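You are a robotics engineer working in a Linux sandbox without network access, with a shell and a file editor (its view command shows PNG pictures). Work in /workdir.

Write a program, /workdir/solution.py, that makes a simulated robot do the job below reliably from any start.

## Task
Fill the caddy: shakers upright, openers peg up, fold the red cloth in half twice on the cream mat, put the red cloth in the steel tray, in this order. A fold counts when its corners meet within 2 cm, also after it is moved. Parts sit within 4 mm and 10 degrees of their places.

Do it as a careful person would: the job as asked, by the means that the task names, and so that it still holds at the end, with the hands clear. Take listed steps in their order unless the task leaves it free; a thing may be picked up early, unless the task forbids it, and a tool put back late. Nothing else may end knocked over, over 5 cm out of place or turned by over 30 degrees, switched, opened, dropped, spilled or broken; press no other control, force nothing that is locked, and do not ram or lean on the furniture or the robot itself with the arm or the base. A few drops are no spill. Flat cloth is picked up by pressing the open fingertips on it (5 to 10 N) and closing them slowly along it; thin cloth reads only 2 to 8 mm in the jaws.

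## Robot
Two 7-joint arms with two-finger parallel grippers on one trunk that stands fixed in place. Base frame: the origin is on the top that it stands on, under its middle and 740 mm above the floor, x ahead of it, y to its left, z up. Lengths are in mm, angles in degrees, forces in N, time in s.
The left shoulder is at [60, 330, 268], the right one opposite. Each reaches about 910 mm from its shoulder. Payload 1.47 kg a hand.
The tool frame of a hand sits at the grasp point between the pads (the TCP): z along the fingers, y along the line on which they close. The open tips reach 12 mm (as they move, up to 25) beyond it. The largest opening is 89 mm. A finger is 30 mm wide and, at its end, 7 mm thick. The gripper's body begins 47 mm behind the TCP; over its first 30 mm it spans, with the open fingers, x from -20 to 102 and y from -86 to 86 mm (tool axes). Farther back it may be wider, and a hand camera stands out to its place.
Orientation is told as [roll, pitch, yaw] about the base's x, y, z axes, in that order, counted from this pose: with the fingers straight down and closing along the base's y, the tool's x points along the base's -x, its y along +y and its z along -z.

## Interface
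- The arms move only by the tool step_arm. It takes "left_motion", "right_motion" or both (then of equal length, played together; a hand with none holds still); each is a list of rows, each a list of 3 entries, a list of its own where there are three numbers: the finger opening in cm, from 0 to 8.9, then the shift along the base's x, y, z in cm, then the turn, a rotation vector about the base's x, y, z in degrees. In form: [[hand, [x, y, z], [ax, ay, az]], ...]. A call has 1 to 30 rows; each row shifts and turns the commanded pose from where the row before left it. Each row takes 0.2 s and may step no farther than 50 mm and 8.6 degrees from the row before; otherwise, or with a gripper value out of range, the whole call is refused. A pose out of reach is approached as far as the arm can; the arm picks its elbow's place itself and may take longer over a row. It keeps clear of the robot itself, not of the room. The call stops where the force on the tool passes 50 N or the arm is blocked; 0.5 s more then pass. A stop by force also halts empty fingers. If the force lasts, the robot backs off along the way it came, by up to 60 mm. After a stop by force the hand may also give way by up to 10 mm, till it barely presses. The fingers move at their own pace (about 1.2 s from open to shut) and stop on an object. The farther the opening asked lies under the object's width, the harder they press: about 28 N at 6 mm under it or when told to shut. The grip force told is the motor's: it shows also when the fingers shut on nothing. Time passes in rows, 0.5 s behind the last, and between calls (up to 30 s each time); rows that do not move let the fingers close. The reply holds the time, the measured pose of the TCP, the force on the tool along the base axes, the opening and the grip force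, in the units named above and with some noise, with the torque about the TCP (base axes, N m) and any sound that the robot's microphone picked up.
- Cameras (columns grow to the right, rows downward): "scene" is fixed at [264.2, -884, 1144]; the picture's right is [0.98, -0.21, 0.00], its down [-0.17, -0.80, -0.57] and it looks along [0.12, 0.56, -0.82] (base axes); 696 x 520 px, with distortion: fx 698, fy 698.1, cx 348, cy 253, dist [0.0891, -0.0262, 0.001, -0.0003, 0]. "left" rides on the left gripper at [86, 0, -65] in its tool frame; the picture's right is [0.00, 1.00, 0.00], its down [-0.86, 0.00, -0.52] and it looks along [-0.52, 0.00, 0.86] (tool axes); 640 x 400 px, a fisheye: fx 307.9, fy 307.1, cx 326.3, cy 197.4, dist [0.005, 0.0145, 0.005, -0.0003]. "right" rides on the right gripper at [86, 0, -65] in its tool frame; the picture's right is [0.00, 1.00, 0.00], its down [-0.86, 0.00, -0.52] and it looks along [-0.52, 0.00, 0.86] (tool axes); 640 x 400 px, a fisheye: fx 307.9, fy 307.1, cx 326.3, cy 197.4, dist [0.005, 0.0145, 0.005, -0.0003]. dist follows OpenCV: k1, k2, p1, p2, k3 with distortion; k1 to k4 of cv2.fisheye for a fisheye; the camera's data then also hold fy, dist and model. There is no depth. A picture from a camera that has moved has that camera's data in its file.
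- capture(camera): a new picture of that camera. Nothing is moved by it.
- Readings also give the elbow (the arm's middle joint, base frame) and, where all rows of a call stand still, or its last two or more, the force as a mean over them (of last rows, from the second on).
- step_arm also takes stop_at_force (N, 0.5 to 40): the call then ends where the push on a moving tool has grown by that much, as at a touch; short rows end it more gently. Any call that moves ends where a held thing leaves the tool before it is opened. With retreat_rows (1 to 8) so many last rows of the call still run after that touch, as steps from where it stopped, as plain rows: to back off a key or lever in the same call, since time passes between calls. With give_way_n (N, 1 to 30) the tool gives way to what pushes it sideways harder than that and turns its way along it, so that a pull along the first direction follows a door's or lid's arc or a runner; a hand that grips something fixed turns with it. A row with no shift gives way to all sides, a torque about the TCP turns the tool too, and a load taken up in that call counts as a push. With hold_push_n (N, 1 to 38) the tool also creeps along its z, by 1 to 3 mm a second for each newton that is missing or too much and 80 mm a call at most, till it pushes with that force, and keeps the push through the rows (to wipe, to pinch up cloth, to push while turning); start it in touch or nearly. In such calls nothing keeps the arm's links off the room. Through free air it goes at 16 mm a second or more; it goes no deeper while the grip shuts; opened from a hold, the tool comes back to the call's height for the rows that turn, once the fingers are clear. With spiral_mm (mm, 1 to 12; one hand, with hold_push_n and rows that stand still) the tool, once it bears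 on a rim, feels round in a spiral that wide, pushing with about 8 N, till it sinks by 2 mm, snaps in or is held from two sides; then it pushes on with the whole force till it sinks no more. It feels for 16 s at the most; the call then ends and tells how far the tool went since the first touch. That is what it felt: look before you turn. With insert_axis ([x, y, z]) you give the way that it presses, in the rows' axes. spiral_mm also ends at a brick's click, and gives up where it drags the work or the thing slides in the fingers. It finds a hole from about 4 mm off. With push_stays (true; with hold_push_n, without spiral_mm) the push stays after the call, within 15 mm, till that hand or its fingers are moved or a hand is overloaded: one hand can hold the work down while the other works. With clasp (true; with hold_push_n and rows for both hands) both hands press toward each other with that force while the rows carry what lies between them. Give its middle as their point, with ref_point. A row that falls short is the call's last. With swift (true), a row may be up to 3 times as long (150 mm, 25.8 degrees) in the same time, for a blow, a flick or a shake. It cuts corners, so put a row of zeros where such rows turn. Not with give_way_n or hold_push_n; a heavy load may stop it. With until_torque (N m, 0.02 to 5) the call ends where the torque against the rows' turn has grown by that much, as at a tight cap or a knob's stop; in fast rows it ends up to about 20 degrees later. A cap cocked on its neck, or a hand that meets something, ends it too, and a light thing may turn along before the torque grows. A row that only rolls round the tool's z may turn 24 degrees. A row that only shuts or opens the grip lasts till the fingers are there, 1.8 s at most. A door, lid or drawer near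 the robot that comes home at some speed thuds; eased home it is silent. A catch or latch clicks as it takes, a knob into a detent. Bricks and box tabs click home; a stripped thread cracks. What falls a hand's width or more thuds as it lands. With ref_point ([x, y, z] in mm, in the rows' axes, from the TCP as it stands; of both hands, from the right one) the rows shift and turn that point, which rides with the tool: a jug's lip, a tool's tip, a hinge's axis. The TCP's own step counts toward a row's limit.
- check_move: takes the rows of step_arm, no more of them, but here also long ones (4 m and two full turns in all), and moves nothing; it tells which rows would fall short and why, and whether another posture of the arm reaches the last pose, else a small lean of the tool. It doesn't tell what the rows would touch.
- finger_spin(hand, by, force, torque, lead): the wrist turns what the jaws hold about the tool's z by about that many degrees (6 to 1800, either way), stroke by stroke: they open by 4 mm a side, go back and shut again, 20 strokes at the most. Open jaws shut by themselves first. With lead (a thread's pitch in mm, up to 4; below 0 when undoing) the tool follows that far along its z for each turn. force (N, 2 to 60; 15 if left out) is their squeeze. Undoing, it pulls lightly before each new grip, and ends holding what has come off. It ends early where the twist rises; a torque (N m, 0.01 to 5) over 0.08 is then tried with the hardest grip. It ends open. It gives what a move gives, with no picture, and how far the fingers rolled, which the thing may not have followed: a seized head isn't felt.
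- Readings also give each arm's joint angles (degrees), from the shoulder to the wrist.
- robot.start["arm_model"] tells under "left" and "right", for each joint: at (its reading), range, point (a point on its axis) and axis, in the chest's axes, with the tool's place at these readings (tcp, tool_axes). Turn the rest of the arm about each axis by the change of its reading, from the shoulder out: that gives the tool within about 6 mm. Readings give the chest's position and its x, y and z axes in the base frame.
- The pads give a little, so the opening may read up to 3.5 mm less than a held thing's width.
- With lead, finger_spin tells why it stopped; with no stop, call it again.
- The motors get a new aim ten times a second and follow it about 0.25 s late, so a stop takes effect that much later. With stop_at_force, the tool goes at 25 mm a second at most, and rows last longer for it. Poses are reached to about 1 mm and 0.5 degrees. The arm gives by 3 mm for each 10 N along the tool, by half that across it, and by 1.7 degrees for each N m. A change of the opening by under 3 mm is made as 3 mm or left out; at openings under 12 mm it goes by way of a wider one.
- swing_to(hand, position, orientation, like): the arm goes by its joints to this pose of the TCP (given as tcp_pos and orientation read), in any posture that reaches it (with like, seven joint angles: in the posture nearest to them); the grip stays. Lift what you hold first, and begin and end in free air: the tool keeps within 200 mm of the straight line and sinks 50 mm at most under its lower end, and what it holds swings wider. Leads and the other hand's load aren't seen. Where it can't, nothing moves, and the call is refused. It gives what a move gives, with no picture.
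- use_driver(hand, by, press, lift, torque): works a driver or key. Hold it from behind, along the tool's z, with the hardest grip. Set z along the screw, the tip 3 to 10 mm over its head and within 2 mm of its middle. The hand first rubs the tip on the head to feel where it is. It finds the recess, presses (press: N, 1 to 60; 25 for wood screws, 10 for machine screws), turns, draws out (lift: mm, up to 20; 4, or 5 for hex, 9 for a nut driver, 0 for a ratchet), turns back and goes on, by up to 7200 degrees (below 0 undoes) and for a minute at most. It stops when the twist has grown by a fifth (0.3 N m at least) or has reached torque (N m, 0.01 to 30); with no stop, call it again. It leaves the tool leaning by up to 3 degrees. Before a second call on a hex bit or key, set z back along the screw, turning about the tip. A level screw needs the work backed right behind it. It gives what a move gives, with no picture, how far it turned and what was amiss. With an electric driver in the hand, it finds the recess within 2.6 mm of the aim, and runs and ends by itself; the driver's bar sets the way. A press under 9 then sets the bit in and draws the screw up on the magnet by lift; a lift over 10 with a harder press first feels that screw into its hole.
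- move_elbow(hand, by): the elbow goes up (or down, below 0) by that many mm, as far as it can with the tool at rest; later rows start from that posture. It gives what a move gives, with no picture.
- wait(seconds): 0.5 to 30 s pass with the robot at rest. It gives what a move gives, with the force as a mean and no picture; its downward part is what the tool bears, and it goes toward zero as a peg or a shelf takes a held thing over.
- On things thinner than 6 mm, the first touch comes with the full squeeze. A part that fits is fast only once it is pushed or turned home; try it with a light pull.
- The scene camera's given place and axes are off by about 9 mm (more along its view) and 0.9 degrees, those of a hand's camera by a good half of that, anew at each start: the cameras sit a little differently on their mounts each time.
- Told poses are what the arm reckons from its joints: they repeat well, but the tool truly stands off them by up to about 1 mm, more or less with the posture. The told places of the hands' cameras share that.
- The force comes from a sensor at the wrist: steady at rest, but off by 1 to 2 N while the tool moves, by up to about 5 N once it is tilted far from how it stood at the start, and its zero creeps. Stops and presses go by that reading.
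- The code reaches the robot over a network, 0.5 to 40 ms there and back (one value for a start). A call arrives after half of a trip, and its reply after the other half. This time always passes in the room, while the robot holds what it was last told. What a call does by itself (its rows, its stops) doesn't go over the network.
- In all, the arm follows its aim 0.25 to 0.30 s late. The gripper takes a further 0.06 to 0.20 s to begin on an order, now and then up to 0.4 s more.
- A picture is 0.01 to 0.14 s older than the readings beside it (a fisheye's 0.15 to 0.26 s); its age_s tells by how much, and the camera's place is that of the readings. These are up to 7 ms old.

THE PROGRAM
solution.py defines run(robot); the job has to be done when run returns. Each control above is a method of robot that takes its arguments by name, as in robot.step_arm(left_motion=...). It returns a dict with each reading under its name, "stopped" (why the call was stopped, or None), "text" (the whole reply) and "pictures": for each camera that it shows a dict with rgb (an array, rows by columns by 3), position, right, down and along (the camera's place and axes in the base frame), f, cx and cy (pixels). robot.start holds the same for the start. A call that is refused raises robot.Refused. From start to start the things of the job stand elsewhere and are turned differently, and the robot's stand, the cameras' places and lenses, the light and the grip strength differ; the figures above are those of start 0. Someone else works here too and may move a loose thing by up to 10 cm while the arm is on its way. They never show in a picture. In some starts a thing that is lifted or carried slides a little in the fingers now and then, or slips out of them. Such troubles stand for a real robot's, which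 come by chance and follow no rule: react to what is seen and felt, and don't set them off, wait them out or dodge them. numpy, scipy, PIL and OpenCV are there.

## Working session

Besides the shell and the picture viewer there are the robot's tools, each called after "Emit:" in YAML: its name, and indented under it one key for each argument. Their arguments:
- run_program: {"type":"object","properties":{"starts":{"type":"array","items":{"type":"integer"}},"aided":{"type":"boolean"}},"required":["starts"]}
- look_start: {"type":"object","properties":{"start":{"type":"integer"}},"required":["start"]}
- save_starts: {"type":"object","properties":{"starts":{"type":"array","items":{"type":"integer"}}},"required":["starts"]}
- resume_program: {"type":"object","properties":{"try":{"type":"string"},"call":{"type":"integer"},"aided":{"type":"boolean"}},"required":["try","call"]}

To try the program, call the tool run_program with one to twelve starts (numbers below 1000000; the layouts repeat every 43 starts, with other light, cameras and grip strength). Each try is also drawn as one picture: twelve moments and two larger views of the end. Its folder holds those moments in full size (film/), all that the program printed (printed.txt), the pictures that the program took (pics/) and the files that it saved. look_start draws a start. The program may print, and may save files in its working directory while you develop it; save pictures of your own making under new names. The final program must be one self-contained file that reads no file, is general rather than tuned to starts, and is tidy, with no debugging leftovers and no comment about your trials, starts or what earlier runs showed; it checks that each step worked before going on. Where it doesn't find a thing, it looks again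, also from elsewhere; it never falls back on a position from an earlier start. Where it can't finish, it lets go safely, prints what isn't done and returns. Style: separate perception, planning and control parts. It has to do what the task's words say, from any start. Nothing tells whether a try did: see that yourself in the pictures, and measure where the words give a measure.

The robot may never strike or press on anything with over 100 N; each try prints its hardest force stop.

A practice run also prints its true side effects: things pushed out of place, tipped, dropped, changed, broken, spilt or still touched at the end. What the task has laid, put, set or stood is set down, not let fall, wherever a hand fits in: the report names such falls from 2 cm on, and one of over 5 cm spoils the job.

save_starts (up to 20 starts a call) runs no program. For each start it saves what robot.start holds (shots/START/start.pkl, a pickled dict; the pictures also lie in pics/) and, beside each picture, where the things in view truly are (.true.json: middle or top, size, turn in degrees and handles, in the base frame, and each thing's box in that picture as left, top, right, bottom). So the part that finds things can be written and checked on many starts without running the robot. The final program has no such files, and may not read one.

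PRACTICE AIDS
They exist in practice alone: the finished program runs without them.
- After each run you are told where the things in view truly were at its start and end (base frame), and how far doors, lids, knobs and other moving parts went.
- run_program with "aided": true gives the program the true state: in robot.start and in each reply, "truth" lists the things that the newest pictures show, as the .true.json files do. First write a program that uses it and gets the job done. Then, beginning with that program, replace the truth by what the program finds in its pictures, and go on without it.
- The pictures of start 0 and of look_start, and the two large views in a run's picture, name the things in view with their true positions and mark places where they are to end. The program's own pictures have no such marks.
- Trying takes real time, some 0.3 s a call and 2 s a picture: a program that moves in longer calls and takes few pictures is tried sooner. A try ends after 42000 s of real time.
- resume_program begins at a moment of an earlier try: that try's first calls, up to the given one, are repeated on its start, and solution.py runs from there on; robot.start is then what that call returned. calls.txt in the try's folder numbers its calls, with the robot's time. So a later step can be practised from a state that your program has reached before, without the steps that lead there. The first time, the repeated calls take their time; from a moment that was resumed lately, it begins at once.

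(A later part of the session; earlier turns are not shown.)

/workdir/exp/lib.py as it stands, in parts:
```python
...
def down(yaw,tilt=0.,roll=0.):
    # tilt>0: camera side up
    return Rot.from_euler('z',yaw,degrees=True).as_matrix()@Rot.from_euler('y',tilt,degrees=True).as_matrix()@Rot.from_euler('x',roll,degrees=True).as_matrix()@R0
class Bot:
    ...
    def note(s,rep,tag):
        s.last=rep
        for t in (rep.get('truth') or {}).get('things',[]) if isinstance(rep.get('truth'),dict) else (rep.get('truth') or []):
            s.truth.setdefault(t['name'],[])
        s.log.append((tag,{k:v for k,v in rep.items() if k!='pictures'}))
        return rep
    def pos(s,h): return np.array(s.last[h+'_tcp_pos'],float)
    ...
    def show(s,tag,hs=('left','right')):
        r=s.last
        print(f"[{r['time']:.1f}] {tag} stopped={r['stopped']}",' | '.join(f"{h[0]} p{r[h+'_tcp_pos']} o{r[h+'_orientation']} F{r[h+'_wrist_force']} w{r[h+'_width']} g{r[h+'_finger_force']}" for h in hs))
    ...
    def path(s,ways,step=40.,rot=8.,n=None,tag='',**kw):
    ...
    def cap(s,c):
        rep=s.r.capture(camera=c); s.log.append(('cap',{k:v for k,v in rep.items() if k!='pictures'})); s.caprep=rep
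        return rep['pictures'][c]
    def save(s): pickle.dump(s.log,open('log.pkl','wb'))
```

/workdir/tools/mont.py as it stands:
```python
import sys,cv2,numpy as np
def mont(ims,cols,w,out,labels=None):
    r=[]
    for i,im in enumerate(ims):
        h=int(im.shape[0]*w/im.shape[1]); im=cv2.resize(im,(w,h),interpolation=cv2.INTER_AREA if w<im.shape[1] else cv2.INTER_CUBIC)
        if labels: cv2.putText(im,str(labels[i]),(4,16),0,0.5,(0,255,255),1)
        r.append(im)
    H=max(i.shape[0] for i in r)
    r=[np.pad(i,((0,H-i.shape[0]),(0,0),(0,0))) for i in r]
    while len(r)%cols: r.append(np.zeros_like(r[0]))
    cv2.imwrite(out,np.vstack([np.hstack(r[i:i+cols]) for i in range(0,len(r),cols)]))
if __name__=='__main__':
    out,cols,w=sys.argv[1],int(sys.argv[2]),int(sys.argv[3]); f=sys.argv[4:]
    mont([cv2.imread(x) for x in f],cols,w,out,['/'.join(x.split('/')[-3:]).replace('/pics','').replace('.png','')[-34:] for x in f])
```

Emit:
run_program:
  starts: [0]
  aided: true

```text
start 0: the program ran to its end; ended at 37 s after 31 calls; force stops 0; side effects: none; picture: runs/005_start0/film.png
truly, at the start (base frame, mm): stall caddy middle [351.0, -336.0, 16.0], turned 4.0 degrees; salt shaker middle [154.0, -274.0, 37.0], turned -149.0 degrees; peg opener middle [370.0, -247.0, 9.0], turned -87.0 degrees; mint shaker middle [161.0, -161.0, 37.0], turned 70.0 degrees; peg opener middle [403.0, -177.0, 9.0], turned -82.0 degrees; spice shaker middle [289.0, -251.0, 37.0], turned -92.0 degrees; red cloth middle [421.0, 21.0, 5.0], its own corners [[228.0, 172.0, 5.0], [223.0, -110.0, 6.0], [605.0, -123.0, 5.0], [611.0, 159.0, 5.0]], 100% lying open; cream mat top [429.0, 30.0, 4.0], turned -90.0 degrees; tray top [640.0, -266.0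, 4.0], turned -3.0 degrees; steel tray middle [640.0, -266.0, 10.0], turned -3.0 degrees
truly, at the end (base frame, mm): stall caddy middle [351.0, -336.0, 16.0], turned 4.0 degrees; salt shaker middle [154.0, -274.0, 37.0], turned -149.0 degrees; peg opener middle [370.0, -247.0, 9.0], turned -87.0 degrees; mint shaker middle [161.0, -161.0, 37.0], turned 70.0 degrees; peg opener middle [403.0, -177.0, 9.0], turned -82.0 degrees; spice shaker middle [289.0, -251.0, 37.0], turned -92.0 degrees; red cloth middle [421.0, 21.0, 5.0], its own corners [[228.0, 172.0, 5.0], [223.0, -110.0, 6.0], [605.0, -123.0, 5.0], [611.0, 159.0, 5.0]], 100% lying open; cream mat top [429.0, 30.0, 4.0], turned -90.0 degrees; tray top [640.0, -266.0, 4.0], turned -3.0 degrees; steel tray middle [640.0, -266.0, 10.0], turned -3.0 degrees
'right_finger_force', 'right_joint angles', 'right_elbow', "left joints allow a turn about the tool's z of", 'chest position', 'chest axes', 'truth', 'pictures']) []
time: 2.0
left_tcp_pos: [399.6, 249.4, 299.5]
left_orientation: [-0.1, -0.1, 0.0]
left_wrist_force: [-0.1, 0.0, 0.1]
left_moment: [0.01, -0.02, 0.0]
left_width: 88.7
left_finger_force: 0.1
left_joint angles: [18.5, -25.5, -4.3, 129.7, -1.8, 75.7, -164.9]
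left_elbow: [-14.0, 359.0, 555.1]
right_tcp_pos: [419.8, -438.4, 350.4]
right_orientation: [0.0, 0.0, 0.0]
right_wrist_force: [-0.1, -0.1, -0.1]
right_moment: [0.01, -0.01, 0.01]
right_width: 88.7
right_finger_force: 0.0
right_joint angles: [-61.2, -25.3, 34.7, 116.2, 14.1, 85.1, 149.6]
right_elbow: [45.1, -239.9, 551.2]
left joints allow a turn about the tool's z of: [10.0, -360.0]
chest position: [-0.1, 0.2, 267.9]
chest axes: [[1.0, 0.0001, 0.0], [-0.0001, 1.0, 0.0], [0.0, 0.0, 1.0]]
[3.7]  (4.1s real) stopped=None r p[399.1, -335.7, 199.5] o[-0.2, 20.1, -0.2] F[-0.4, 0.0, 0.3] w88.7 g0.2
dict_keys(['stopped', 'text', 'taken', 'truth', 'pictures'])
taken
[6.8]  (7.5s real) stopped=None r p[352.1, -336.2, 130.4] o[0.2, -0.2, 90.5] F[0.2, 0.0, 0.1] w88.7 g0.1
[9.0]  (5.7s real) stopped=None r p[389.8, -215.8, 109.8] o[-0.2, 0.1, 89.6] F[0.1, 0.0, -0.1] w88.7 g0.1
[12.8]  (9.8s real) stopped=None r p[389.7, -213.4, 250.6] o[0.3, 0.2, -0.1] F[0.3, 0.0, -0.6] w88.7 g0.1
[15.8]  (8.3s real) stopped=None r p[400.9, -99.6, 199.7] o[-0.1, -0.1, 90.3] F[0.5, 0.4, -0.5] w88.7 g0.1
every row is in reach
[18.9]  (7.7s real) stopped=None l p[398.7, 132.6, 203.3] o[0.0, 0.1, -87.1] F[-0.1, 0.0, 0.2] w88.7 g0.2
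[19.7]  (2.7s real) stopped=None l p[397.5, 132.8, 204.4] o[-0.3, -0.9, -87.1] F[0.3, 0.1, 0.0] w88.7 g0.1
[22.9]  (8.7s real) stopped=None r p[400.6, -99.9, 199.9] o[-0.2, -0.1, 90.1] F[0.6, 0.1, -0.2] w40.1 g0.1
[24.9]  (6.2s real) stopped=None r p[400.6, -100.0, 199.7] o[-0.2, -0.1, 90.1] F[0.7, -0.1, -0.3] w19.9 g0.2
[27.1]  (6.1s real) stopped=None r p[400.6, -100.0, 199.6] o[-0.2, -0.1, 90.1] F[0.7, -0.1, -0.2] w0.0 g22.6
[30.1]  (9.1s real) stopped=None r p[400.6, -100.0, 199.8] o[0.3, -0.2, -0.1] F[0.7, -0.3, -0.1] w88.3 g0.1
[33.0]  (8.1s real) stopped=None r p[400.7, -99.9, 199.5] o[0.3, -0.2, -0.1] F[0.5, -0.4, -0.1] w39.5 g0.1
[35.1]  (6.1s real) stopped=None r p[400.7, -99.6, 200.7] o[0.3, -0.2, -0.1] F[0.2, -0.2, -0.2] w20.3 g0.0
[37.3]  (5.4s real) stopped=None r p[400.6, -99.5, 200.5] o[0.3, -0.2, -0.1] F[0.2, -0.3, -0.2] w0.0 g22.6
```

```bash
cd /workdir; ls runs/005_start0 runs/005_start0/pics; head -c 1500 runs/005_start0/printed.txt; cat runs/005_start0/calls.txt | head -40; python3 -c "
import pickle
L=pickle.load(open('runs/005_start0/log.pkl','rb'))
for t,r in L:
    if 'time' in r and 18<r['time']<20: print(r['text'])
"
```

```text
runs/005_start0:
calls.txt
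film
film.png
log.pkl
pics
printed.txt
solution.py

runs/005_start0/pics:
000_left.json
000_left.png
000_right.json
000_right.png
000_scene.json
000_scene.png
003_right.json
003_right.png
006_right.json
006_right.png
007_scene.json
007_scene.png
009_right.json
009_right.png
017_left.json
017_left.png
019_left.json
019_left.png
022_left.json
022_left.png
024_left.json
024_left.png
027_left.json
027_left.png
029_left.json
029_left.png
030_right.json
030_right.png
033_left.json
033_left.png
034_right.json
034_right.png
036_left.json
036_left.png
037_right.json
037_right.png
<class 'list'> [{'name': 'stall caddy', 'centre': [351.0, -336.0, 16.0], 'size': [260.0, 66.0, 32.0], 'yaw': 4.0, 'tilt': 0, 'foot_top_z': [0.0, 32.0]}, {'name': 'salt shaker', 'centre': [154.0, -274.0, 37.0], 'size': [36.0, 36.0, 74.0], 'yaw': -149.0, 'tilt': 0, 'foot_top_z': [0.0, 74.0]}, {'name': 'peg opener', 
[2.0]  (4.6s real) stopped=None l p[399.6, 249.4, 299.5] o[-0.1, -0.1, 0.0] F[-0.1, 0.0, 0.1] w88.7 g0.1
dict_keys(['stopped', 'text', 'time', 'left_tcp_pos', 'left_orientation', 'left_wrist_force', 'left_moment', 'left_width', 'left_finger_force', 'left_joint angles', 'left_elbow', 'right_tcp_pos', 'right_orientation', 'right_wrist_force', 'right_moment', 'right_width', 'right_finger_force', 'right_joint angles', 'right_elbow', "left joints allow a turn about the tool's z of", 'chest position', 'chest axes', 'truth', 'pictures']) []
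time: 2.0
left_tcp_pos: [399.6, 249.4, 299.5]
left_orientation: [-0.1, -0.1, 0.0]
left_wrist_force: [-0.1, 0.0, 0.1]
left_moment: [0.01, -0.02, 0.0]
left_width: 88.7
left_finger_force: 0.1
left_joint angles: [18.5, -25.5, -4.3, 129.7, -1.8, 75.7, -164.9]
left_elbow: [-14.0, 359.0, 555.1]
right_tcp_pos: [419.8, -438.4, 350.4]
right_orientation: [0.0, 0.0, 0.0]
right_wrist_force: [-0.1, -0.1, -0.1]
right_moment: [0.01, -0.01, 0.01]
right_width: 88.7
right_finger_force: 0.0
right_joint angles: [-61.2, -25.3, 34.7, 116.2, 14.1, 85.1, 149.6]
right_elbow: [45.1, -239.9, 551.2]
left joints allow a turn about the tool's z of: [10.0, -360.0]
che1 2.0 s step_arm
2 3.7 s step_arm
3 3.7 s capture
4 6.8 s step_arm
5 6.8 s capture
6 6.8 s capture
7 9.0 s step_arm
8 9.0 s capture
9 12.8 s step_arm
10 15.8 s step_arm
11 15.8 s check_move
12 18.9 s step_arm
13 19.7 s step_arm
14 19.7 s capture
15 22.9 s step_arm
16 22.9 s capture
17 24.9 s step_arm
18 24.9 s capture
19 27.1 s step_arm
20 27.1 s capture
21 30.1 s step_arm
22 30.1 s capture
23 33.0 s step_arm
24 33.1 s capture
25 33.1 s capture
26 35.1 s step_arm
27 35.1 s capture
28 35.1 s capture
29 37.3 s step_arm
30 37.3 s capture
31 37.3 s capture
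time: 18.9
left_tcp_pos: [398.7, 132.6, 203.3]
left_orientation: [0.0, 0.1, -87.1]
left_wrist_force: [-0.1, 0.0, 0.2]
left_moment: [0.0, -0.03, 0.01]
left_width: 88.7
left_finger_force: 0.2
left_joint angles: [155.2, -115.7, -42.5, 126.1, -86.2, 142.5, -175.3]
left_elbow: [330.0, 414.9, 175.9]
left hand out of reach, approached as far as the arm can: row 12 (row 12: joint 2, 7 at its end (1 is at the shoulder); short by 5.0 mm and 3.0 degrees)
right_tcp_pos: [400.5, -99.8, 200.0]
right_orientation: [-0.1, -0.1, 90.0]
right_wrist_force: [0.7, -0.1, -0.3]
right_moment: [0.01, 0.1, 0.0]
right_width: 88.7
right_finger_force: 0.1
right_joint angles: [-28.1, -18.5, 58.3, 131.4, 18.2, 59.7, 109.4]
right_elbow: [21.9, -258.8, 555.1]
left joints allow a turn about the tool's z of: [0.0, -350.0]
chest position: [-0.1, 0.1, 267.9]
chest axes: [[1.0, -0.0001, 0.0], [0.0001, 1.0, 0.0], [0.0, 0.0, 1.0]]
time: 19.7
left_tcp_pos: [397.5, 132.8, 204.4]
left_orientation: [-0.3, -0.9, -87.1]
left_wrist_force: [0.3, 0.1, 0.0]
left_moment: [-0.01, 0.03, 0.0]
left_width: 88.7
left_finger_force: 0.1
left_joint angles: [154.8, -116.1, -42.2, 126.4, -85.7, 141.9, -175.4]
left_elbow: [329.0, 417.2, 174.0]
left hand out of reach, approached as far as the arm can: row 1 (row 1: joint 2, 7 at its end (1 is at the shoulder); short by 2.0 mm and 6.0 degrees)
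right_tcp_pos: [400.5, -99.9, 200.0]
right_orientation: [-0.2, -0.1, 90.1]
right_wrist_force: [0.7, -0.1, -0.2]
right_moment: [0.01, 0.09, 0.0]
right_width: 88.7
right_finger_force: 0.0
right_joint angles: [-28.1, -18.5, 58.2, 131.4, 18.2, 59.8, 109.3]
right_elbow: [21.9, -258.8, 555.1]
left joints allow a turn about the tool's z of: [0.0, -350.0]
chest position: [-0.1, 0.2, 267.9]
chest axes: [[1.0, 0.0, 0.0], [0.0, 1.0, 0.0], [0.0, 0.0, 1.0]]
```

View /workdir/runs/005_start0/film.png

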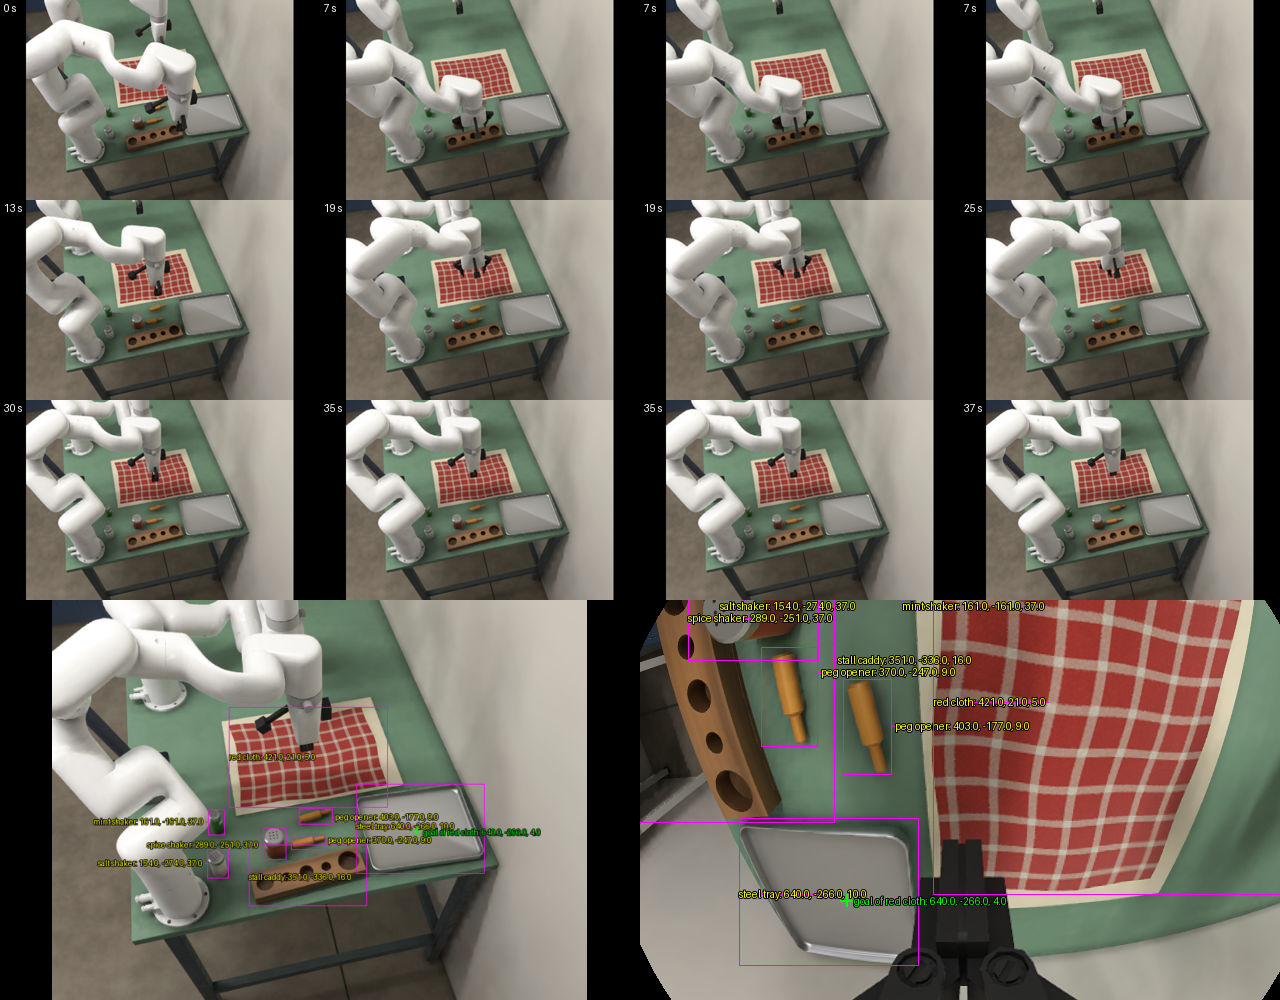

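```bash
cd /workdir; P=runs/005_start0/pics; python3 tools/mont.py view/a.png 2 960 $P/003_right.png $P/006_right.png $P/009_right.png $P/030_right.png;  python3 tools/mont.py view/b.png 3 640 $P/017_left.png $P/019_left.png $P/024_left.png $P/027_left.png $P/029_left.png $P/036_left.png
```

```text
(no output)
```

View /workdir/view/a.png

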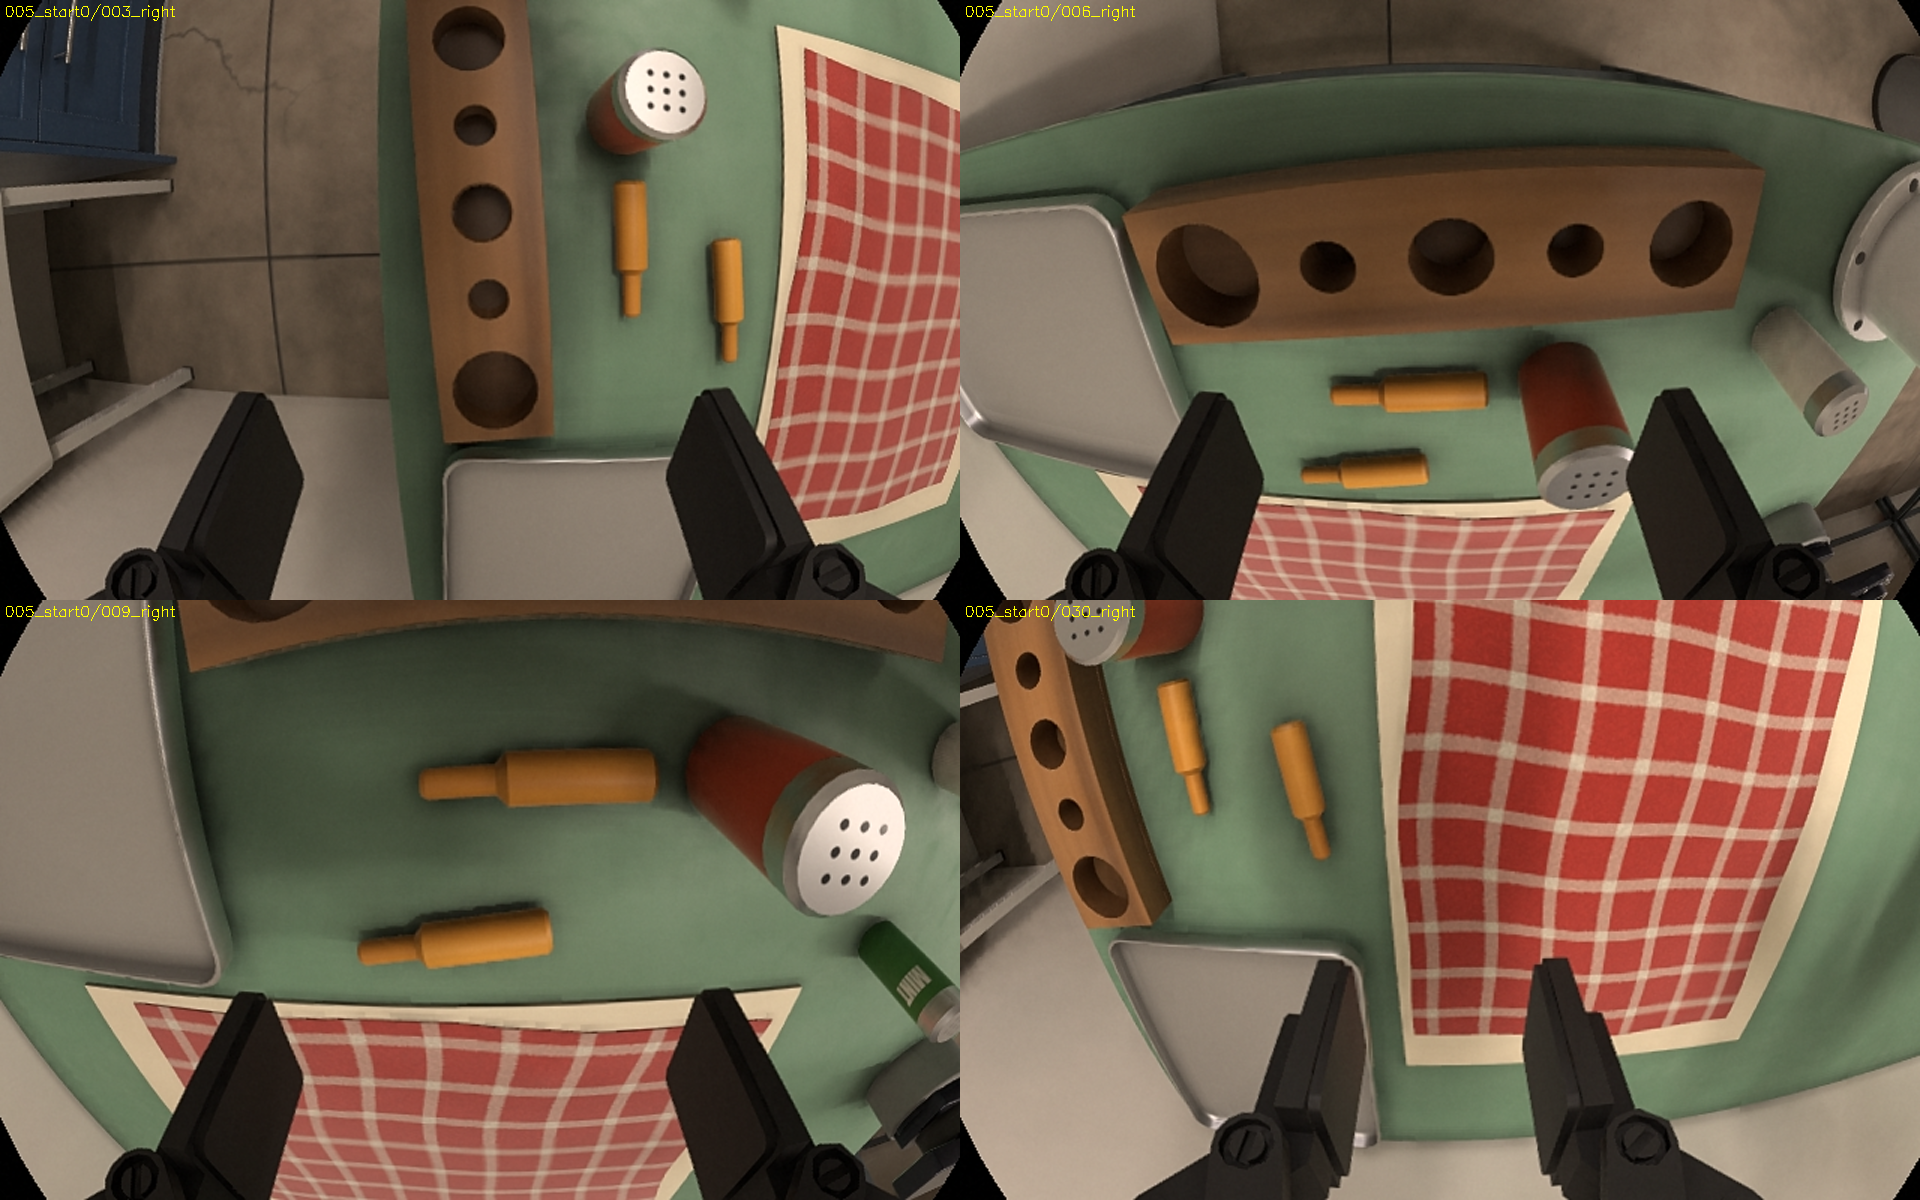

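View /workdir/view/b.png

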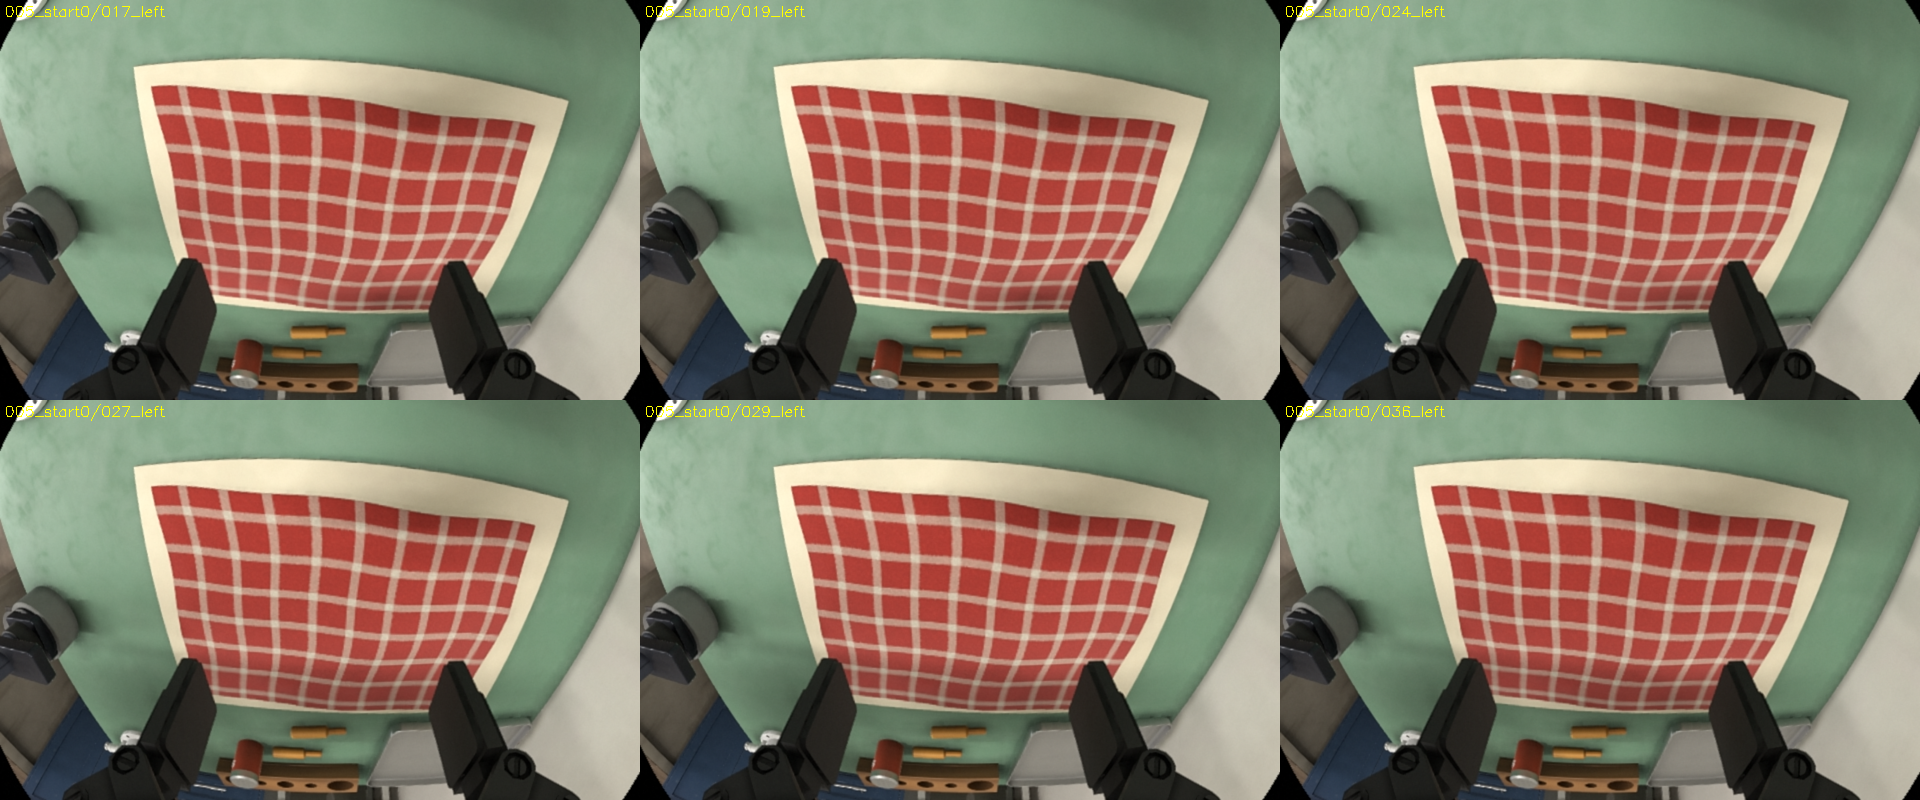

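```bash
cd /workdir; cat > tools/cam.py <<'E'
import numpy as np, cv2, json
def load(p):
    p=p.replace('.png','')
    d=json.load(open(p+'.json')); d['rgb']=cv2.imread(p+'.png')[...,::-1].copy(); return d
def project(c,P):
    P=np.asarray(P,float); A=np.array([c['right'],c['down'],c['along']]); q=(P-np.array(c['position']))@A.T
    x,y,z=q[...,0],q[...,1],q[...,2]; k=c['dist']
    if c['model']=='fisheye':
        r=np.hypot(x,y)+1e-9; t=np.arctan2(r,z); t2=t*t; d=t*(1+t2*(k[0]+t2*(k[1]+t2*(k[2]+t2*k[3]))))/r; u,v=x*d,y*d
    else:
        z=np.maximum(z,1e-3); x,y=x/z,y/z; r2=np.minimum(x*x+y*y,2); s=1+r2*(k[0]+r2*(k[1]+r2*k[4]))
        u=x*s+2*k[2]*x*y+k[3]*(r2+2*x*x); v=y*s+k[2]*(r2+2*y*y)+2*k[3]*x*y
    return np.stack([u*c['f']+c['cx'],v*c['fy']+c['cy']],-1)
def rect(c,x0,x1,y0,y1,z,res):
    X,Y=np.meshgrid(np.arange(x0,x1,res),np.arange(y1,y0,-res)); uv=project(c,np.stack([X,Y,np.full_like(X,z,dtype=float)],-1)).astype(np.float32)
    return cv2.remap(c['rgb'],uv[...,0],uv[...,1],cv2.INTER_LINEAR)
E
python3 - <<'E'
import sys; sys.path.insert(0,'tools')
from cam import *
ims=[]
for n in ('003','006'):
    c=load(f'runs/005_start0/pics/{n}_right.png'); im=rect(c,200,500,-390,-280,32,0.25); ims.append(im)
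    g=cv2.GaussianBlur(im[...,0].astype(np.float32),(0,0),1)
    bg=cv2.morphologyEx(g,cv2.MORPH_CLOSE,np.ones((1,260),np.uint8))
    m=(g<0.72*bg).astype(np.uint8)
    for ct in cv2.findContours(m,cv2.RETR_LIST,cv2.CHAIN_APPROX_NONE)[0]:
        if len(ct)>150:
            (x,y),(a,b),_=cv2.fitEllipse(ct)
            if .85<a/b<1.2: print(n,round(200+x/4,1),round(-280-y/4,1),round(a/4,1),round(b/4,1))
c=load(f'runs/005_start0/pics/009_right.png'); ims.append(rect(c,200,500,-280,-150,10,0.25))
cv2.imwrite('view/a.png',np.vstack(ims)[...,::-1])
E
```

```text
003 294.0 -344.3 23.6 24.0
003 241.1 -348.1 40.8 41.2
003 393.0 -337.0 23.4 23.6
003 343.6 -340.6 33.2 33.8
003 450.0 -333.0 50.5 51.7
006 301.9 -345.7 23.6 24.0
006 249.1 -350.1 40.4 41.2
006 402.1 -337.3 23.9 24.4
006 351.8 -341.6 33.8 34.3
006 460.5 -332.3 52.3 52.6
```

View /workdir/view/a.png

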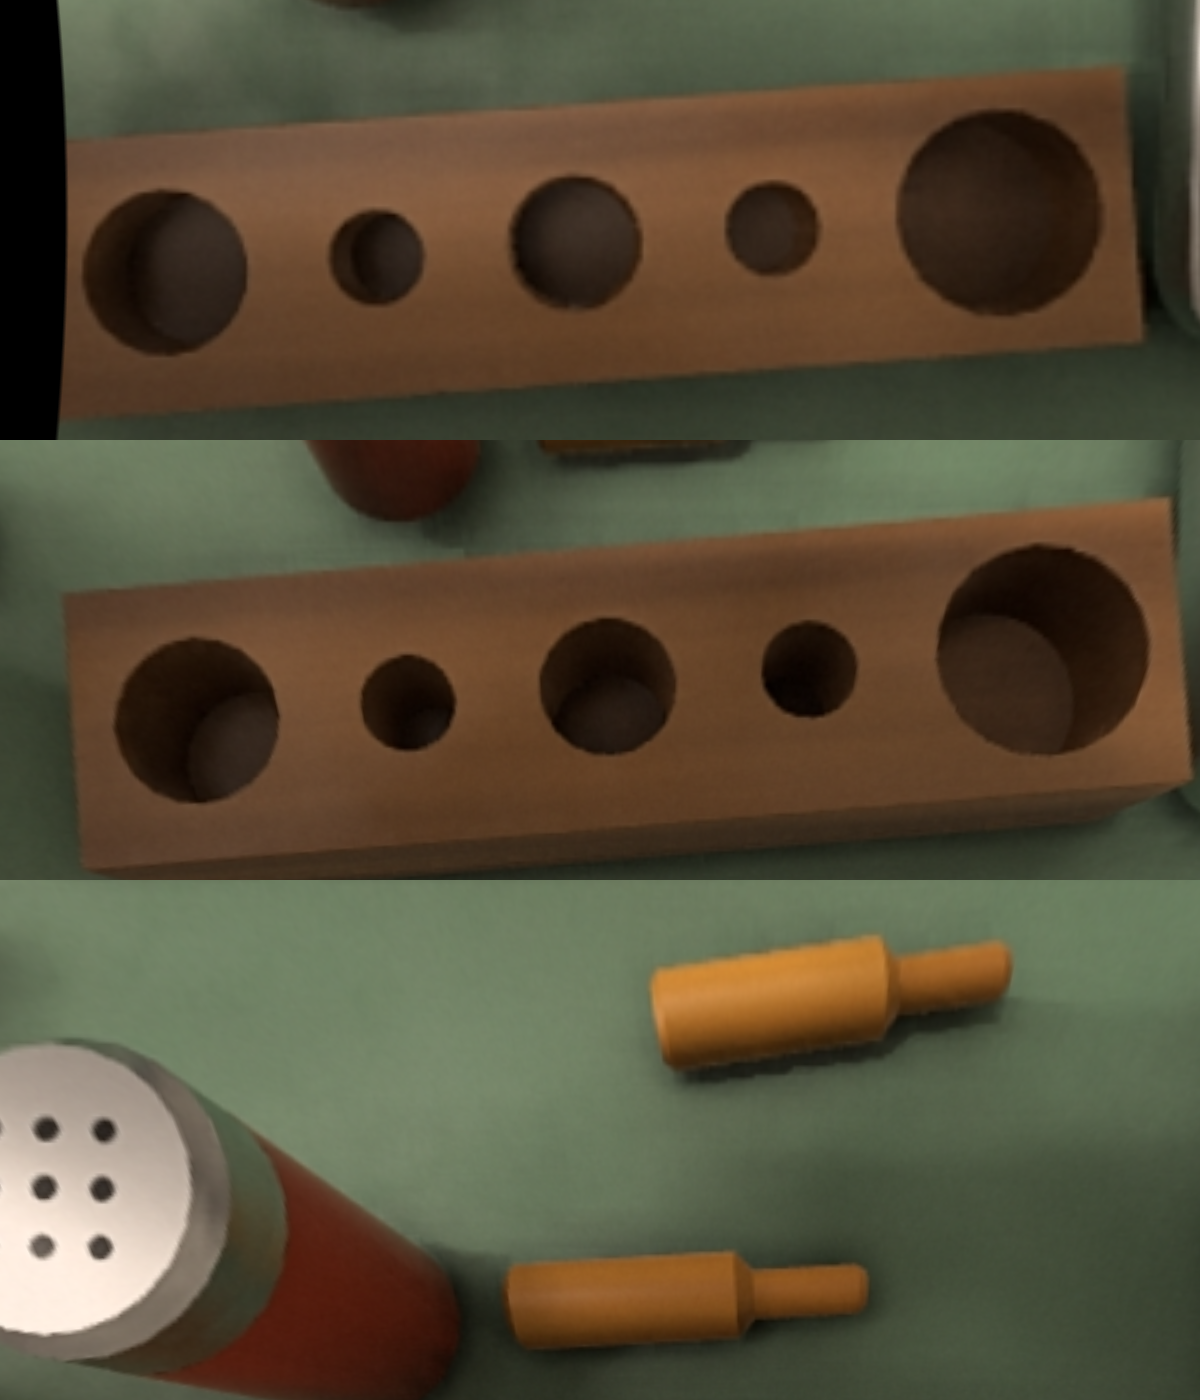

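```bash
cd /workdir; cat >> exp/lib.py <<'E'
def cloth(b):
    t=[t for t in b.caprep.get('truth',[]) if t['name']=='red cloth']
    print('   TRUTH',t and {k:v for k,v in t[0].items() if k not in('name','box')}); return t[0] if t else None
def roll(b,hs):
    n=max(int(np.ceil(abs(a)/23)) for a in hs.values())
    rep=b.note(b.r.step_arm(**{h+'_motion':[[b.grip[h]/10,[0,0,0],[0,0,a/n]]]*n for h,a in hs.items()}),'roll'); b.show('roll')
def both(b,l,r,**kw): return b.path({'left':l,'right':r},**kw)
E
cat > exp/e2.py <<'E'
def run(robot):
    b=Bot(robot)
    c=np.array([t for t in robot.start['truth'] if t['name']=='red cloth'][0]['own_corners']); print(c)
    nl,nr,fr,fl=c
    both(b,[([400,200,250],None,40)],[([400,-200,250],None,40)])
    roll(b,{'left':270,'right':90})
    RL,RR=down(270),down(90)
    pl=fl+[-28,-18,0]; pr=fr+[-8,18,0]
    both(b,[([pl[0],pl[1],120],RL,40),([pl[0],pl[1],36],RL,40)],[([pr[0],pr[1],120],RR,40),([pr[0],pr[1],36],RR,40)])
    S=[(None,None,None)]
    rep=both(b,S,S,n=[8],hold_push_n=7,tag='press'); print(rep['text'])
    b.cap('left'); b.cap('right')
    rep=both(b,[(None,None,0),(None,None,0)],[(None,None,0),(None,None,0)],n=[10,3],hold_push_n=7,tag='close'); print(rep['text'])
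    b.cap('left'); b.cap('right'); cloth(b)
    pl=b.pos('left'); pr=b.pos('right')
    L=383; 
    def arc(p,a,L): return [p[0]-L/2*(1-np.cos(a)),p[1],p[2]+5+0.8*L/2*np.sin(a)]
    A=np.radians(np.arange(10,181,10))
    for seg in (A[:3],A[3:9],A[9:15],A[15:]):
        both(b,[(arc(pl,a,L-56),RL,0) for a in seg],[(arc(pr,a,L-16),RR,0) for a in seg],n=[2]*len(seg),tag='arc')
        b.cap('scene'); b.cap('left'); b.cap('right'); cloth(b)
    both(b,[(None,None,40)],[(None,None,40)],n=[5],tag='open'); b.cap('left'); b.cap('right'); cloth(b)
    both(b,[(b.pos('left')+[0,0,100],None,40),([350,200,250],None,89)],[(b.pos('right')+[0,0,100],None,40),([350,-150,250],None,89)],tag='up')
    b.cap('scene'); b.cap('left'); b.cap('right'); cloth(b)
    b.save()
E
cat exp/lib.py exp/e2.py > solution.py
```

```text
(no output)
```

Emit:
run_program:
  starts: [3]
  aided: true

```text
start 3: the program ran to its end; ended at 38 s after 32 calls; force stops 0; side effects: none; picture: runs/006_start3/film.png
truly, at the start (base frame, mm): stall caddy middle [332.0, -344.0, 16.0], turned 3.0 degrees; salt shaker middle [126.0, -203.0, 37.0], turned -54.0 degrees; peg opener middle [261.0, -190.0, 9.0], turned -82.0 degrees; mint shaker middle [296.0, -244.0, 37.0], turned -131.0 degrees; peg opener middle [383.0, -172.0, 9.0], turned -97.0 degrees; spice shaker middle [426.0, -235.0, 37.0], turned -107.0 degrees; red cloth middle [430.0, 30.0, 5.0], its own corners [[235.0, 179.0, 5.0], [233.0, -104.0, 6.0], [616.0, -113.0, 5.0], [619.0, 170.0, 5.0]], 100% lying open; cream mat top [429.0, 30.0, 4.0], turned -90.0 degrees; tray top [629.0, -257.0, 4.0], turned 0.0 degrees; steel tray middle [629.0, -257.0, 10.0], turned 0.0 degrees
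truly, at the end (base frame, mm): stall caddy middle [332.0, -344.0, 16.0], turned 3.0 degrees; salt shaker middle [126.0, -203.0, 37.0], turned -54.0 degrees; peg opener middle [261.0, -190.0, 9.0], turned -82.0 degrees; mint shaker middle [296.0, -244.0, 37.0], turned -131.0 degrees; peg opener middle [383.0, -172.0, 9.0], turned -97.0 degrees; spice shaker middle [426.0, -235.0, 37.0], turned -107.0 degrees; red cloth middle [323.0, 36.0, 7.0], its own corners [[264.0, 189.0, 5.0], [246.0, -91.0, 5.0], [246.0, -98.0, 27.0], [291.0, 167.0, 8.0]], 50% lying open; cream mat top [429.0, 30.0, 4.0], turned -90.0 degrees; tray top [629.0, -257.0, 4.0], turned 0.0 degrees; steel tray middle [629.0, -257.0, 10.0], turned 0.0 degrees
 169.0, 55.0], [257.0, 183.0, 5.0], [253.0, -100.0, 6.0]], 'top_z': 87.0, 'own_corners': [[257.0, 183.0, 5.0], [253.0, -100.0, 6.0], [583.0, -107.0, 80.0], [574.0, 169.0, 55.0]], 'lies_open': 0.88}
[27.1] arc (37.0s real) stopped=None l p[428.1, 152.3, 166.8] o[0.3, 0.0, -90.0] F[0.1, -0.3, -0.1] w2.4 g27.5 | r p[425.9, -92.9, 181.7] o[0.0, -0.2, 89.8] F[0.3, 0.1, 0.0] w2.4 g2.9
   TRUTH {'centre': [393.0, 33.0, 48.0], 'corners': [[253.0, -100.0, 6.0], [455.0, -112.0, 18.0], [458.0, 170.0, 18.0], [257.0, 183.0, 5.0]], 'top_z': 165.0, 'own_corners': [[257.0, 183.0, 5.0], [253.0, -100.0, 6.0], [426.0, -105.0, 157.0], [435.0, 168.0, 127.0]], 'lies_open': 0.55}
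[30.1] arc (35.8s real) stopped=None l p[285.3, 152.4, 99.9] o[-0.2, -0.4, -90.0] F[0.0, -0.2, 0.1] w2.4 g27.9 | r p[266.9, -92.7, 109.6] o[-0.1, 0.1, 90.1] F[0.2, 0.1, 0.2] w2.4 g3.1
   TRUTH {'centre': [330.0, 33.0, 22.0], 'corners': [[253.0, -100.0, 6.0], [412.0, -108.0, 6.0], [417.0, 172.0, 5.0], [257.0, 183.0, 5.0]], 'top_z': 93.0, 'own_corners': [[257.0, 183.0, 5.0], [253.0, -100.0, 6.0], [266.0, -104.0, 85.0], [292.0, 168.0, 60.0]], 'lies_open': 0.45}
[32.1] arc (27.1s real) stopped=None l p[264.5, 151.6, 35.3] o[0.3, 0.1, -90.0] F[-0.2, -0.6, 1.6] w2.4 g28.0 | r p[242.7, -92.8, 35.5] o[-0.1, 0.1, 90.1] F[0.1, 0.4, 0.3] w2.0 g3.0
   TRUTH {'centre': [322.0, 36.0, 7.0], 'corners': [[402.0, -108.0, 6.0], [419.0, 171.0, 5.0], [265.0, 190.0, 5.0], [225.0, -86.0, 5.0]], 'top_z': 25.0, 'own_corners': [[265.0, 190.0, 5.0], [246.0, -90.0, 5.0], [242.0, -104.0, 11.0], [281.0, 168.0, 8.0]], 'lies_open': 0.49}
[35.6] open (35.0s real) stopped=None l p[264.4, 151.6, 35.1] o[0.3, 0.2, -90.1] F[0.1, 0.0, 0.1] w40.0 g0.0 | r p[242.5, -92.9, 35.3] o[0.0, 0.1, 90.1] F[0.4, -0.1, 0.1] w40.4 g0.0
   TRUTH {'centre': [323.0, 36.0, 7.0], 'corners': [[401.0, -108.0, 6.0], [420.0, 170.0, 5.0], [264.0, 189.0, 5.0], [226.0, -94.0, 7.0]], 'top_z': 27.0, 'own_corners': [[264.0, 189.0, 5.0], [246.0, -91.0, 5.0], [246.0, -98.0, 27.0], [291.0, 167.0, 8.0]], 'lies_open': 0.5}
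[37.7] up (7.4s real) stopped=None l p[350.2, 200.1, 249.9] o[-0.1, 0.2, -89.8] F[-0.3, -0.3, 0.4] w88.8 g0.1 | r p[350.0, -149.8, 250.1] o[0.1, -0.2, 90.0] F[0.0, 0.3, -0.1] w88.4 g0.1
   TRUTH {'centre': [323.0, 36.0, 7.0], 'corners': [[401.0, -108.0, 6.0], [420.0, 170.0, 5.0], [264.0, 189.0, 5.0], [226.0, -94.0, 7.0]], 'top_z': 27.0, 'own_corners': [[264.0, 189.0, 5.0], [246.0, -91.0, 5.0], [246.0, -98.0, 27.0], [291.0, 167.0, 8.0]], 'lies_open': 0.5}
```

```bash
cd /workdir; R=runs/006_start3; grep -v -E '^(left|right)_|^chest|^time' $R/printed.txt | head -30 | cut -c1-330; ls $R/pics/*.png | xargs -n1 basename | tr '\n' ' '; python3 tools/mont.py view/a.png 4 480 $(ls $R/pics/*_left.png $R/pics/*_right.png | grep -v 000_ | sort -t/ -k4); python3 tools/mont.py view/b.png 3 600 $(ls $R/pics/*_scene.png)
```

```text
[[ 235.  179.    5.]
 [ 233. -104.    6.]
 [ 616. -113.    5.]
 [ 619.  170.    5.]]
[3.0]  (10.1s real) stopped=None l p[400.8, 198.7, 250.7] o[0.2, -0.1, -0.1] F[0.0, -0.1, 0.3] w40.4 g0.1 | r p[399.9, -201.1, 250.4] o[0.0, -0.1, -0.1] F[0.1, -0.2, 0.2] w40.0 g0.1
[6.7] roll stopped=None l p[401.1, 199.5, 250.7] o[0.2, -0.2, -90.1] F[0.2, -0.3, 0.3] w40.4 g0.1 | r p[399.5, -199.9, 249.8] o[-0.1, -0.1, 90.0] F[0.1, 0.2, -0.1] w40.0 g0.1
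[9.3]  (10.1s real) stopped=None l p[590.3, 153.0, 35.6] o[0.0, 0.3, -90.0] F[0.0, 0.1, 0.1] w40.4 g0.1 | r p[608.9, -94.4, 35.6] o[0.0, 0.0, 90.0] F[0.2, -0.1, 0.4] w40.0 g0.0
[11.4] press (22.7s real) stopped=None l p[591.4, 152.3, 29.3] o[0.1, 0.2, -90.1] F[-1.5, 0.1, 6.9] w40.4 g0.6 | r p[609.6, -93.9, 29.1] o[0.1, 0.0, 90.0] F[-0.6, -0.9, 6.5] w40.4 g1.3
left joints allow a turn about the tool's z of: [280.0, -100.0]
right joints allow a turn about the tool's z of: [90.0, -320.0]
[22.0] close (128.2s real) stopped=None l p[591.2, 152.1, 30.0] o[0.2, 0.1, -90.0] F[-1.3, -0.2, 6.9] w2.4 g28.3 | r p[609.2, -92.8, 30.4] o[0.0, -0.2, 90.3] F[-0.7, 0.6, 7.3] w3.2 g6.1
left joints allow a turn about the tool's z of: [280.0, -100.0]
right joints allow a turn about the tool's z of: [90.0, -320.0]
   TRUTH {'centre': [448.0, 32.0, 5.0], 'corners': [[612.0, -108.0, 5.0], [606.0, 168.0, 5.0], [258.0, 183.0, 5.0], [252.0, -100.0, 6.0]], 'top_z': 20.0, 'own_corners': [[258.0, 183.0, 5.0], [252.0, -100.0, 6.0], [612.0, -108.0, 5.0], [606.0, 168.0, 5.0]], 'lies_open': 0.97}
[23.9] arc (23.5s real) stopped=None l p[567.8, 152.1, 95.2] o[-0.5, 0.2, -90.0] F[0.2, -0.1, 0.3] w2.4 g27.2 | r p[583.4, -94.6, 104.2] o[0.1, 0.3, 89.8] F[0.1, 0.0, 0.2] w2.4 g3.9
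   TRUTH {'centre': [442.0, 33.0, 20.0], 'corners': [[583.0, -107.0, 80.0], [574.0, 169.0, 55.0], [257.0, 183.0, 5.0], [253.0, -100.0, 6.0]], 'top_z': 87.0, 'own_corners': [[257.0, 183.0, 5.0], [253.0, -100.0, 6.0], [583.0, -107.0, 80.0], [574.0, 169.0, 55.0]], 'lies_open': 0.88}
[27.1] arc (37.0s real) stopped=None l p[428.1, 152.3, 166.8] o[0.3, 0.0, -90.0] F[0.1, -0.3, -0.1] w2.4 g27.5 | r p[425.9, -92.9, 181.7] o[0.0, -0.2, 89.8] F[0.3, 0.1, 0.0] w2.4 g2.9
   TRUTH {'centre': [393.0, 33.0, 48.0], 'corners': [[253.0, -100.0, 6.0], [455.0, -112.0, 18.0], [458.0, 170.0, 18.0], [257.0, 183.0, 5.0]], 'top_z': 165.0, 'own_corners': [[257.0, 183.0, 5.0], [253.0, -100.0, 6.0], [426.0, -105.0, 157.0], [435.0, 168.0, 127.0]], 'lies_open': 0.55}
[30.1] arc (35.8s real) stopped=None l p[285.3, 152.4, 99.9] o[-0.2, -0.4, -90.0] F[0.0, -0.2, 0.1] w2.4 g27.9 | r p[266.9, -92.7, 109.6] o[-0.1, 0.1, 90.1] F[0.2, 0.1, 0.2] w2.4 g3.1
   TRUTH {'centre': [330.0, 33.0, 22.0], 'corners': [[253.0, -100.0, 6.0], [412.0, -108.0, 6.0], [417.0, 172.0, 5.0], [257.0, 183.0, 5.0]], 'top_z': 93.0, 'own_corners': [[257.0, 183.0, 5.0], [253.0, -100.0, 6.0], [266.0, -104.0, 85.0], [292.0, 168.0, 60.0]], 'lies_open': 0.45}
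[32.1] arc (27.1s real) stopped=None l p[264.5, 151.6, 35.3] o[0.3, 0.1, -90.0] F[-0.2, -0.6, 1.6] w2.4 g28.0 | r p[242.7, -92.8, 35.5] o[-0.1, 0.1, 90.1] F[0.1, 0.4, 0.3] w2.0 g3.0
   TRUTH {'centre': [322.0, 36.0, 7.0], 'corners': [[402.0, -108.0, 6.0], [419.0, 171.0, 5.0], [265.0, 190.0, 5.0], [225.0, -86.0, 5.0]], 'top_z': 25.0, 'own_corners': [[265.0, 190.0, 5.0], [246.0, -90.0, 5.0], [242.0, -104.0, 11.0], [281.0, 168.0, 8.0]], 'lies_open': 0.49}
[35.6] open (35.0s real) stopped=None l p[264.4, 151.6, 35.1] o[0.3, 0.2, -90.1] F[0.1, 0.0, 0.1] w40.0 g0.0 | r p[242.5, -92.9, 35.3] o[0.0, 0.1, 90.1] F[0.4, -0.1, 0.1] w40.4 g0.0
   TRUTH {'centre': [323.0, 36.0, 7.0], 'corners': [[401.0, -108.0, 6.0], [420.0, 170.0, 5.0], [264.0, 189.0, 5.0], [226.0, -94.0, 7.0]], 'top_z': 27.0, 'own_corners': [[264.0, 189.0, 5.0], [246.0, -91.0, 5.0], [246.0, -98.0, 27.0], [291.0, 167.0, 8.0]], 'lies_open': 0.5}
[37.7] up (7.4s real) stopped=None l p[350.2, 200.1, 249.9] o[-0.1, 0.2, -89.8] F[-0.3, -0.3, 0.4] w88.8 g0.1 | r p[350.0, -149.8, 250.1] o[0.1, -0.2, 90.0] F[0.0, 0.3, -0.1] w88.4 g0.1
   TRUTH {'centre': [323.0, 36.0, 7.0], 'corners': [[401.0, -108.0, 6.0], [420.0, 170.0, 5.0], [264.0, 189.0, 5.0], [226.0, -94.0, 7.0]], 'top_z': 27.0, 'own_corners': [[264.0, 189.0, 5.0], [246.0, -91.0, 5.0], [246.0, -98.0, 27.0], [291.0, 167.0, 8.0]], 'lies_open': 0.5}
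000_left.png 000_right.png 000_scene.png 006_left.png 007_right.png 010_left.png 011_right.png 013_scene.png 014_left.png 015_right.png 017_scene.png 018_left.png 019_right.png 021_scene.png 022_left.png 023_right.png 025_scene.png 026_left.png 027_right.png 029_left.png 030_right.png 033_scene.png 034_left.png 035_right.png 
```

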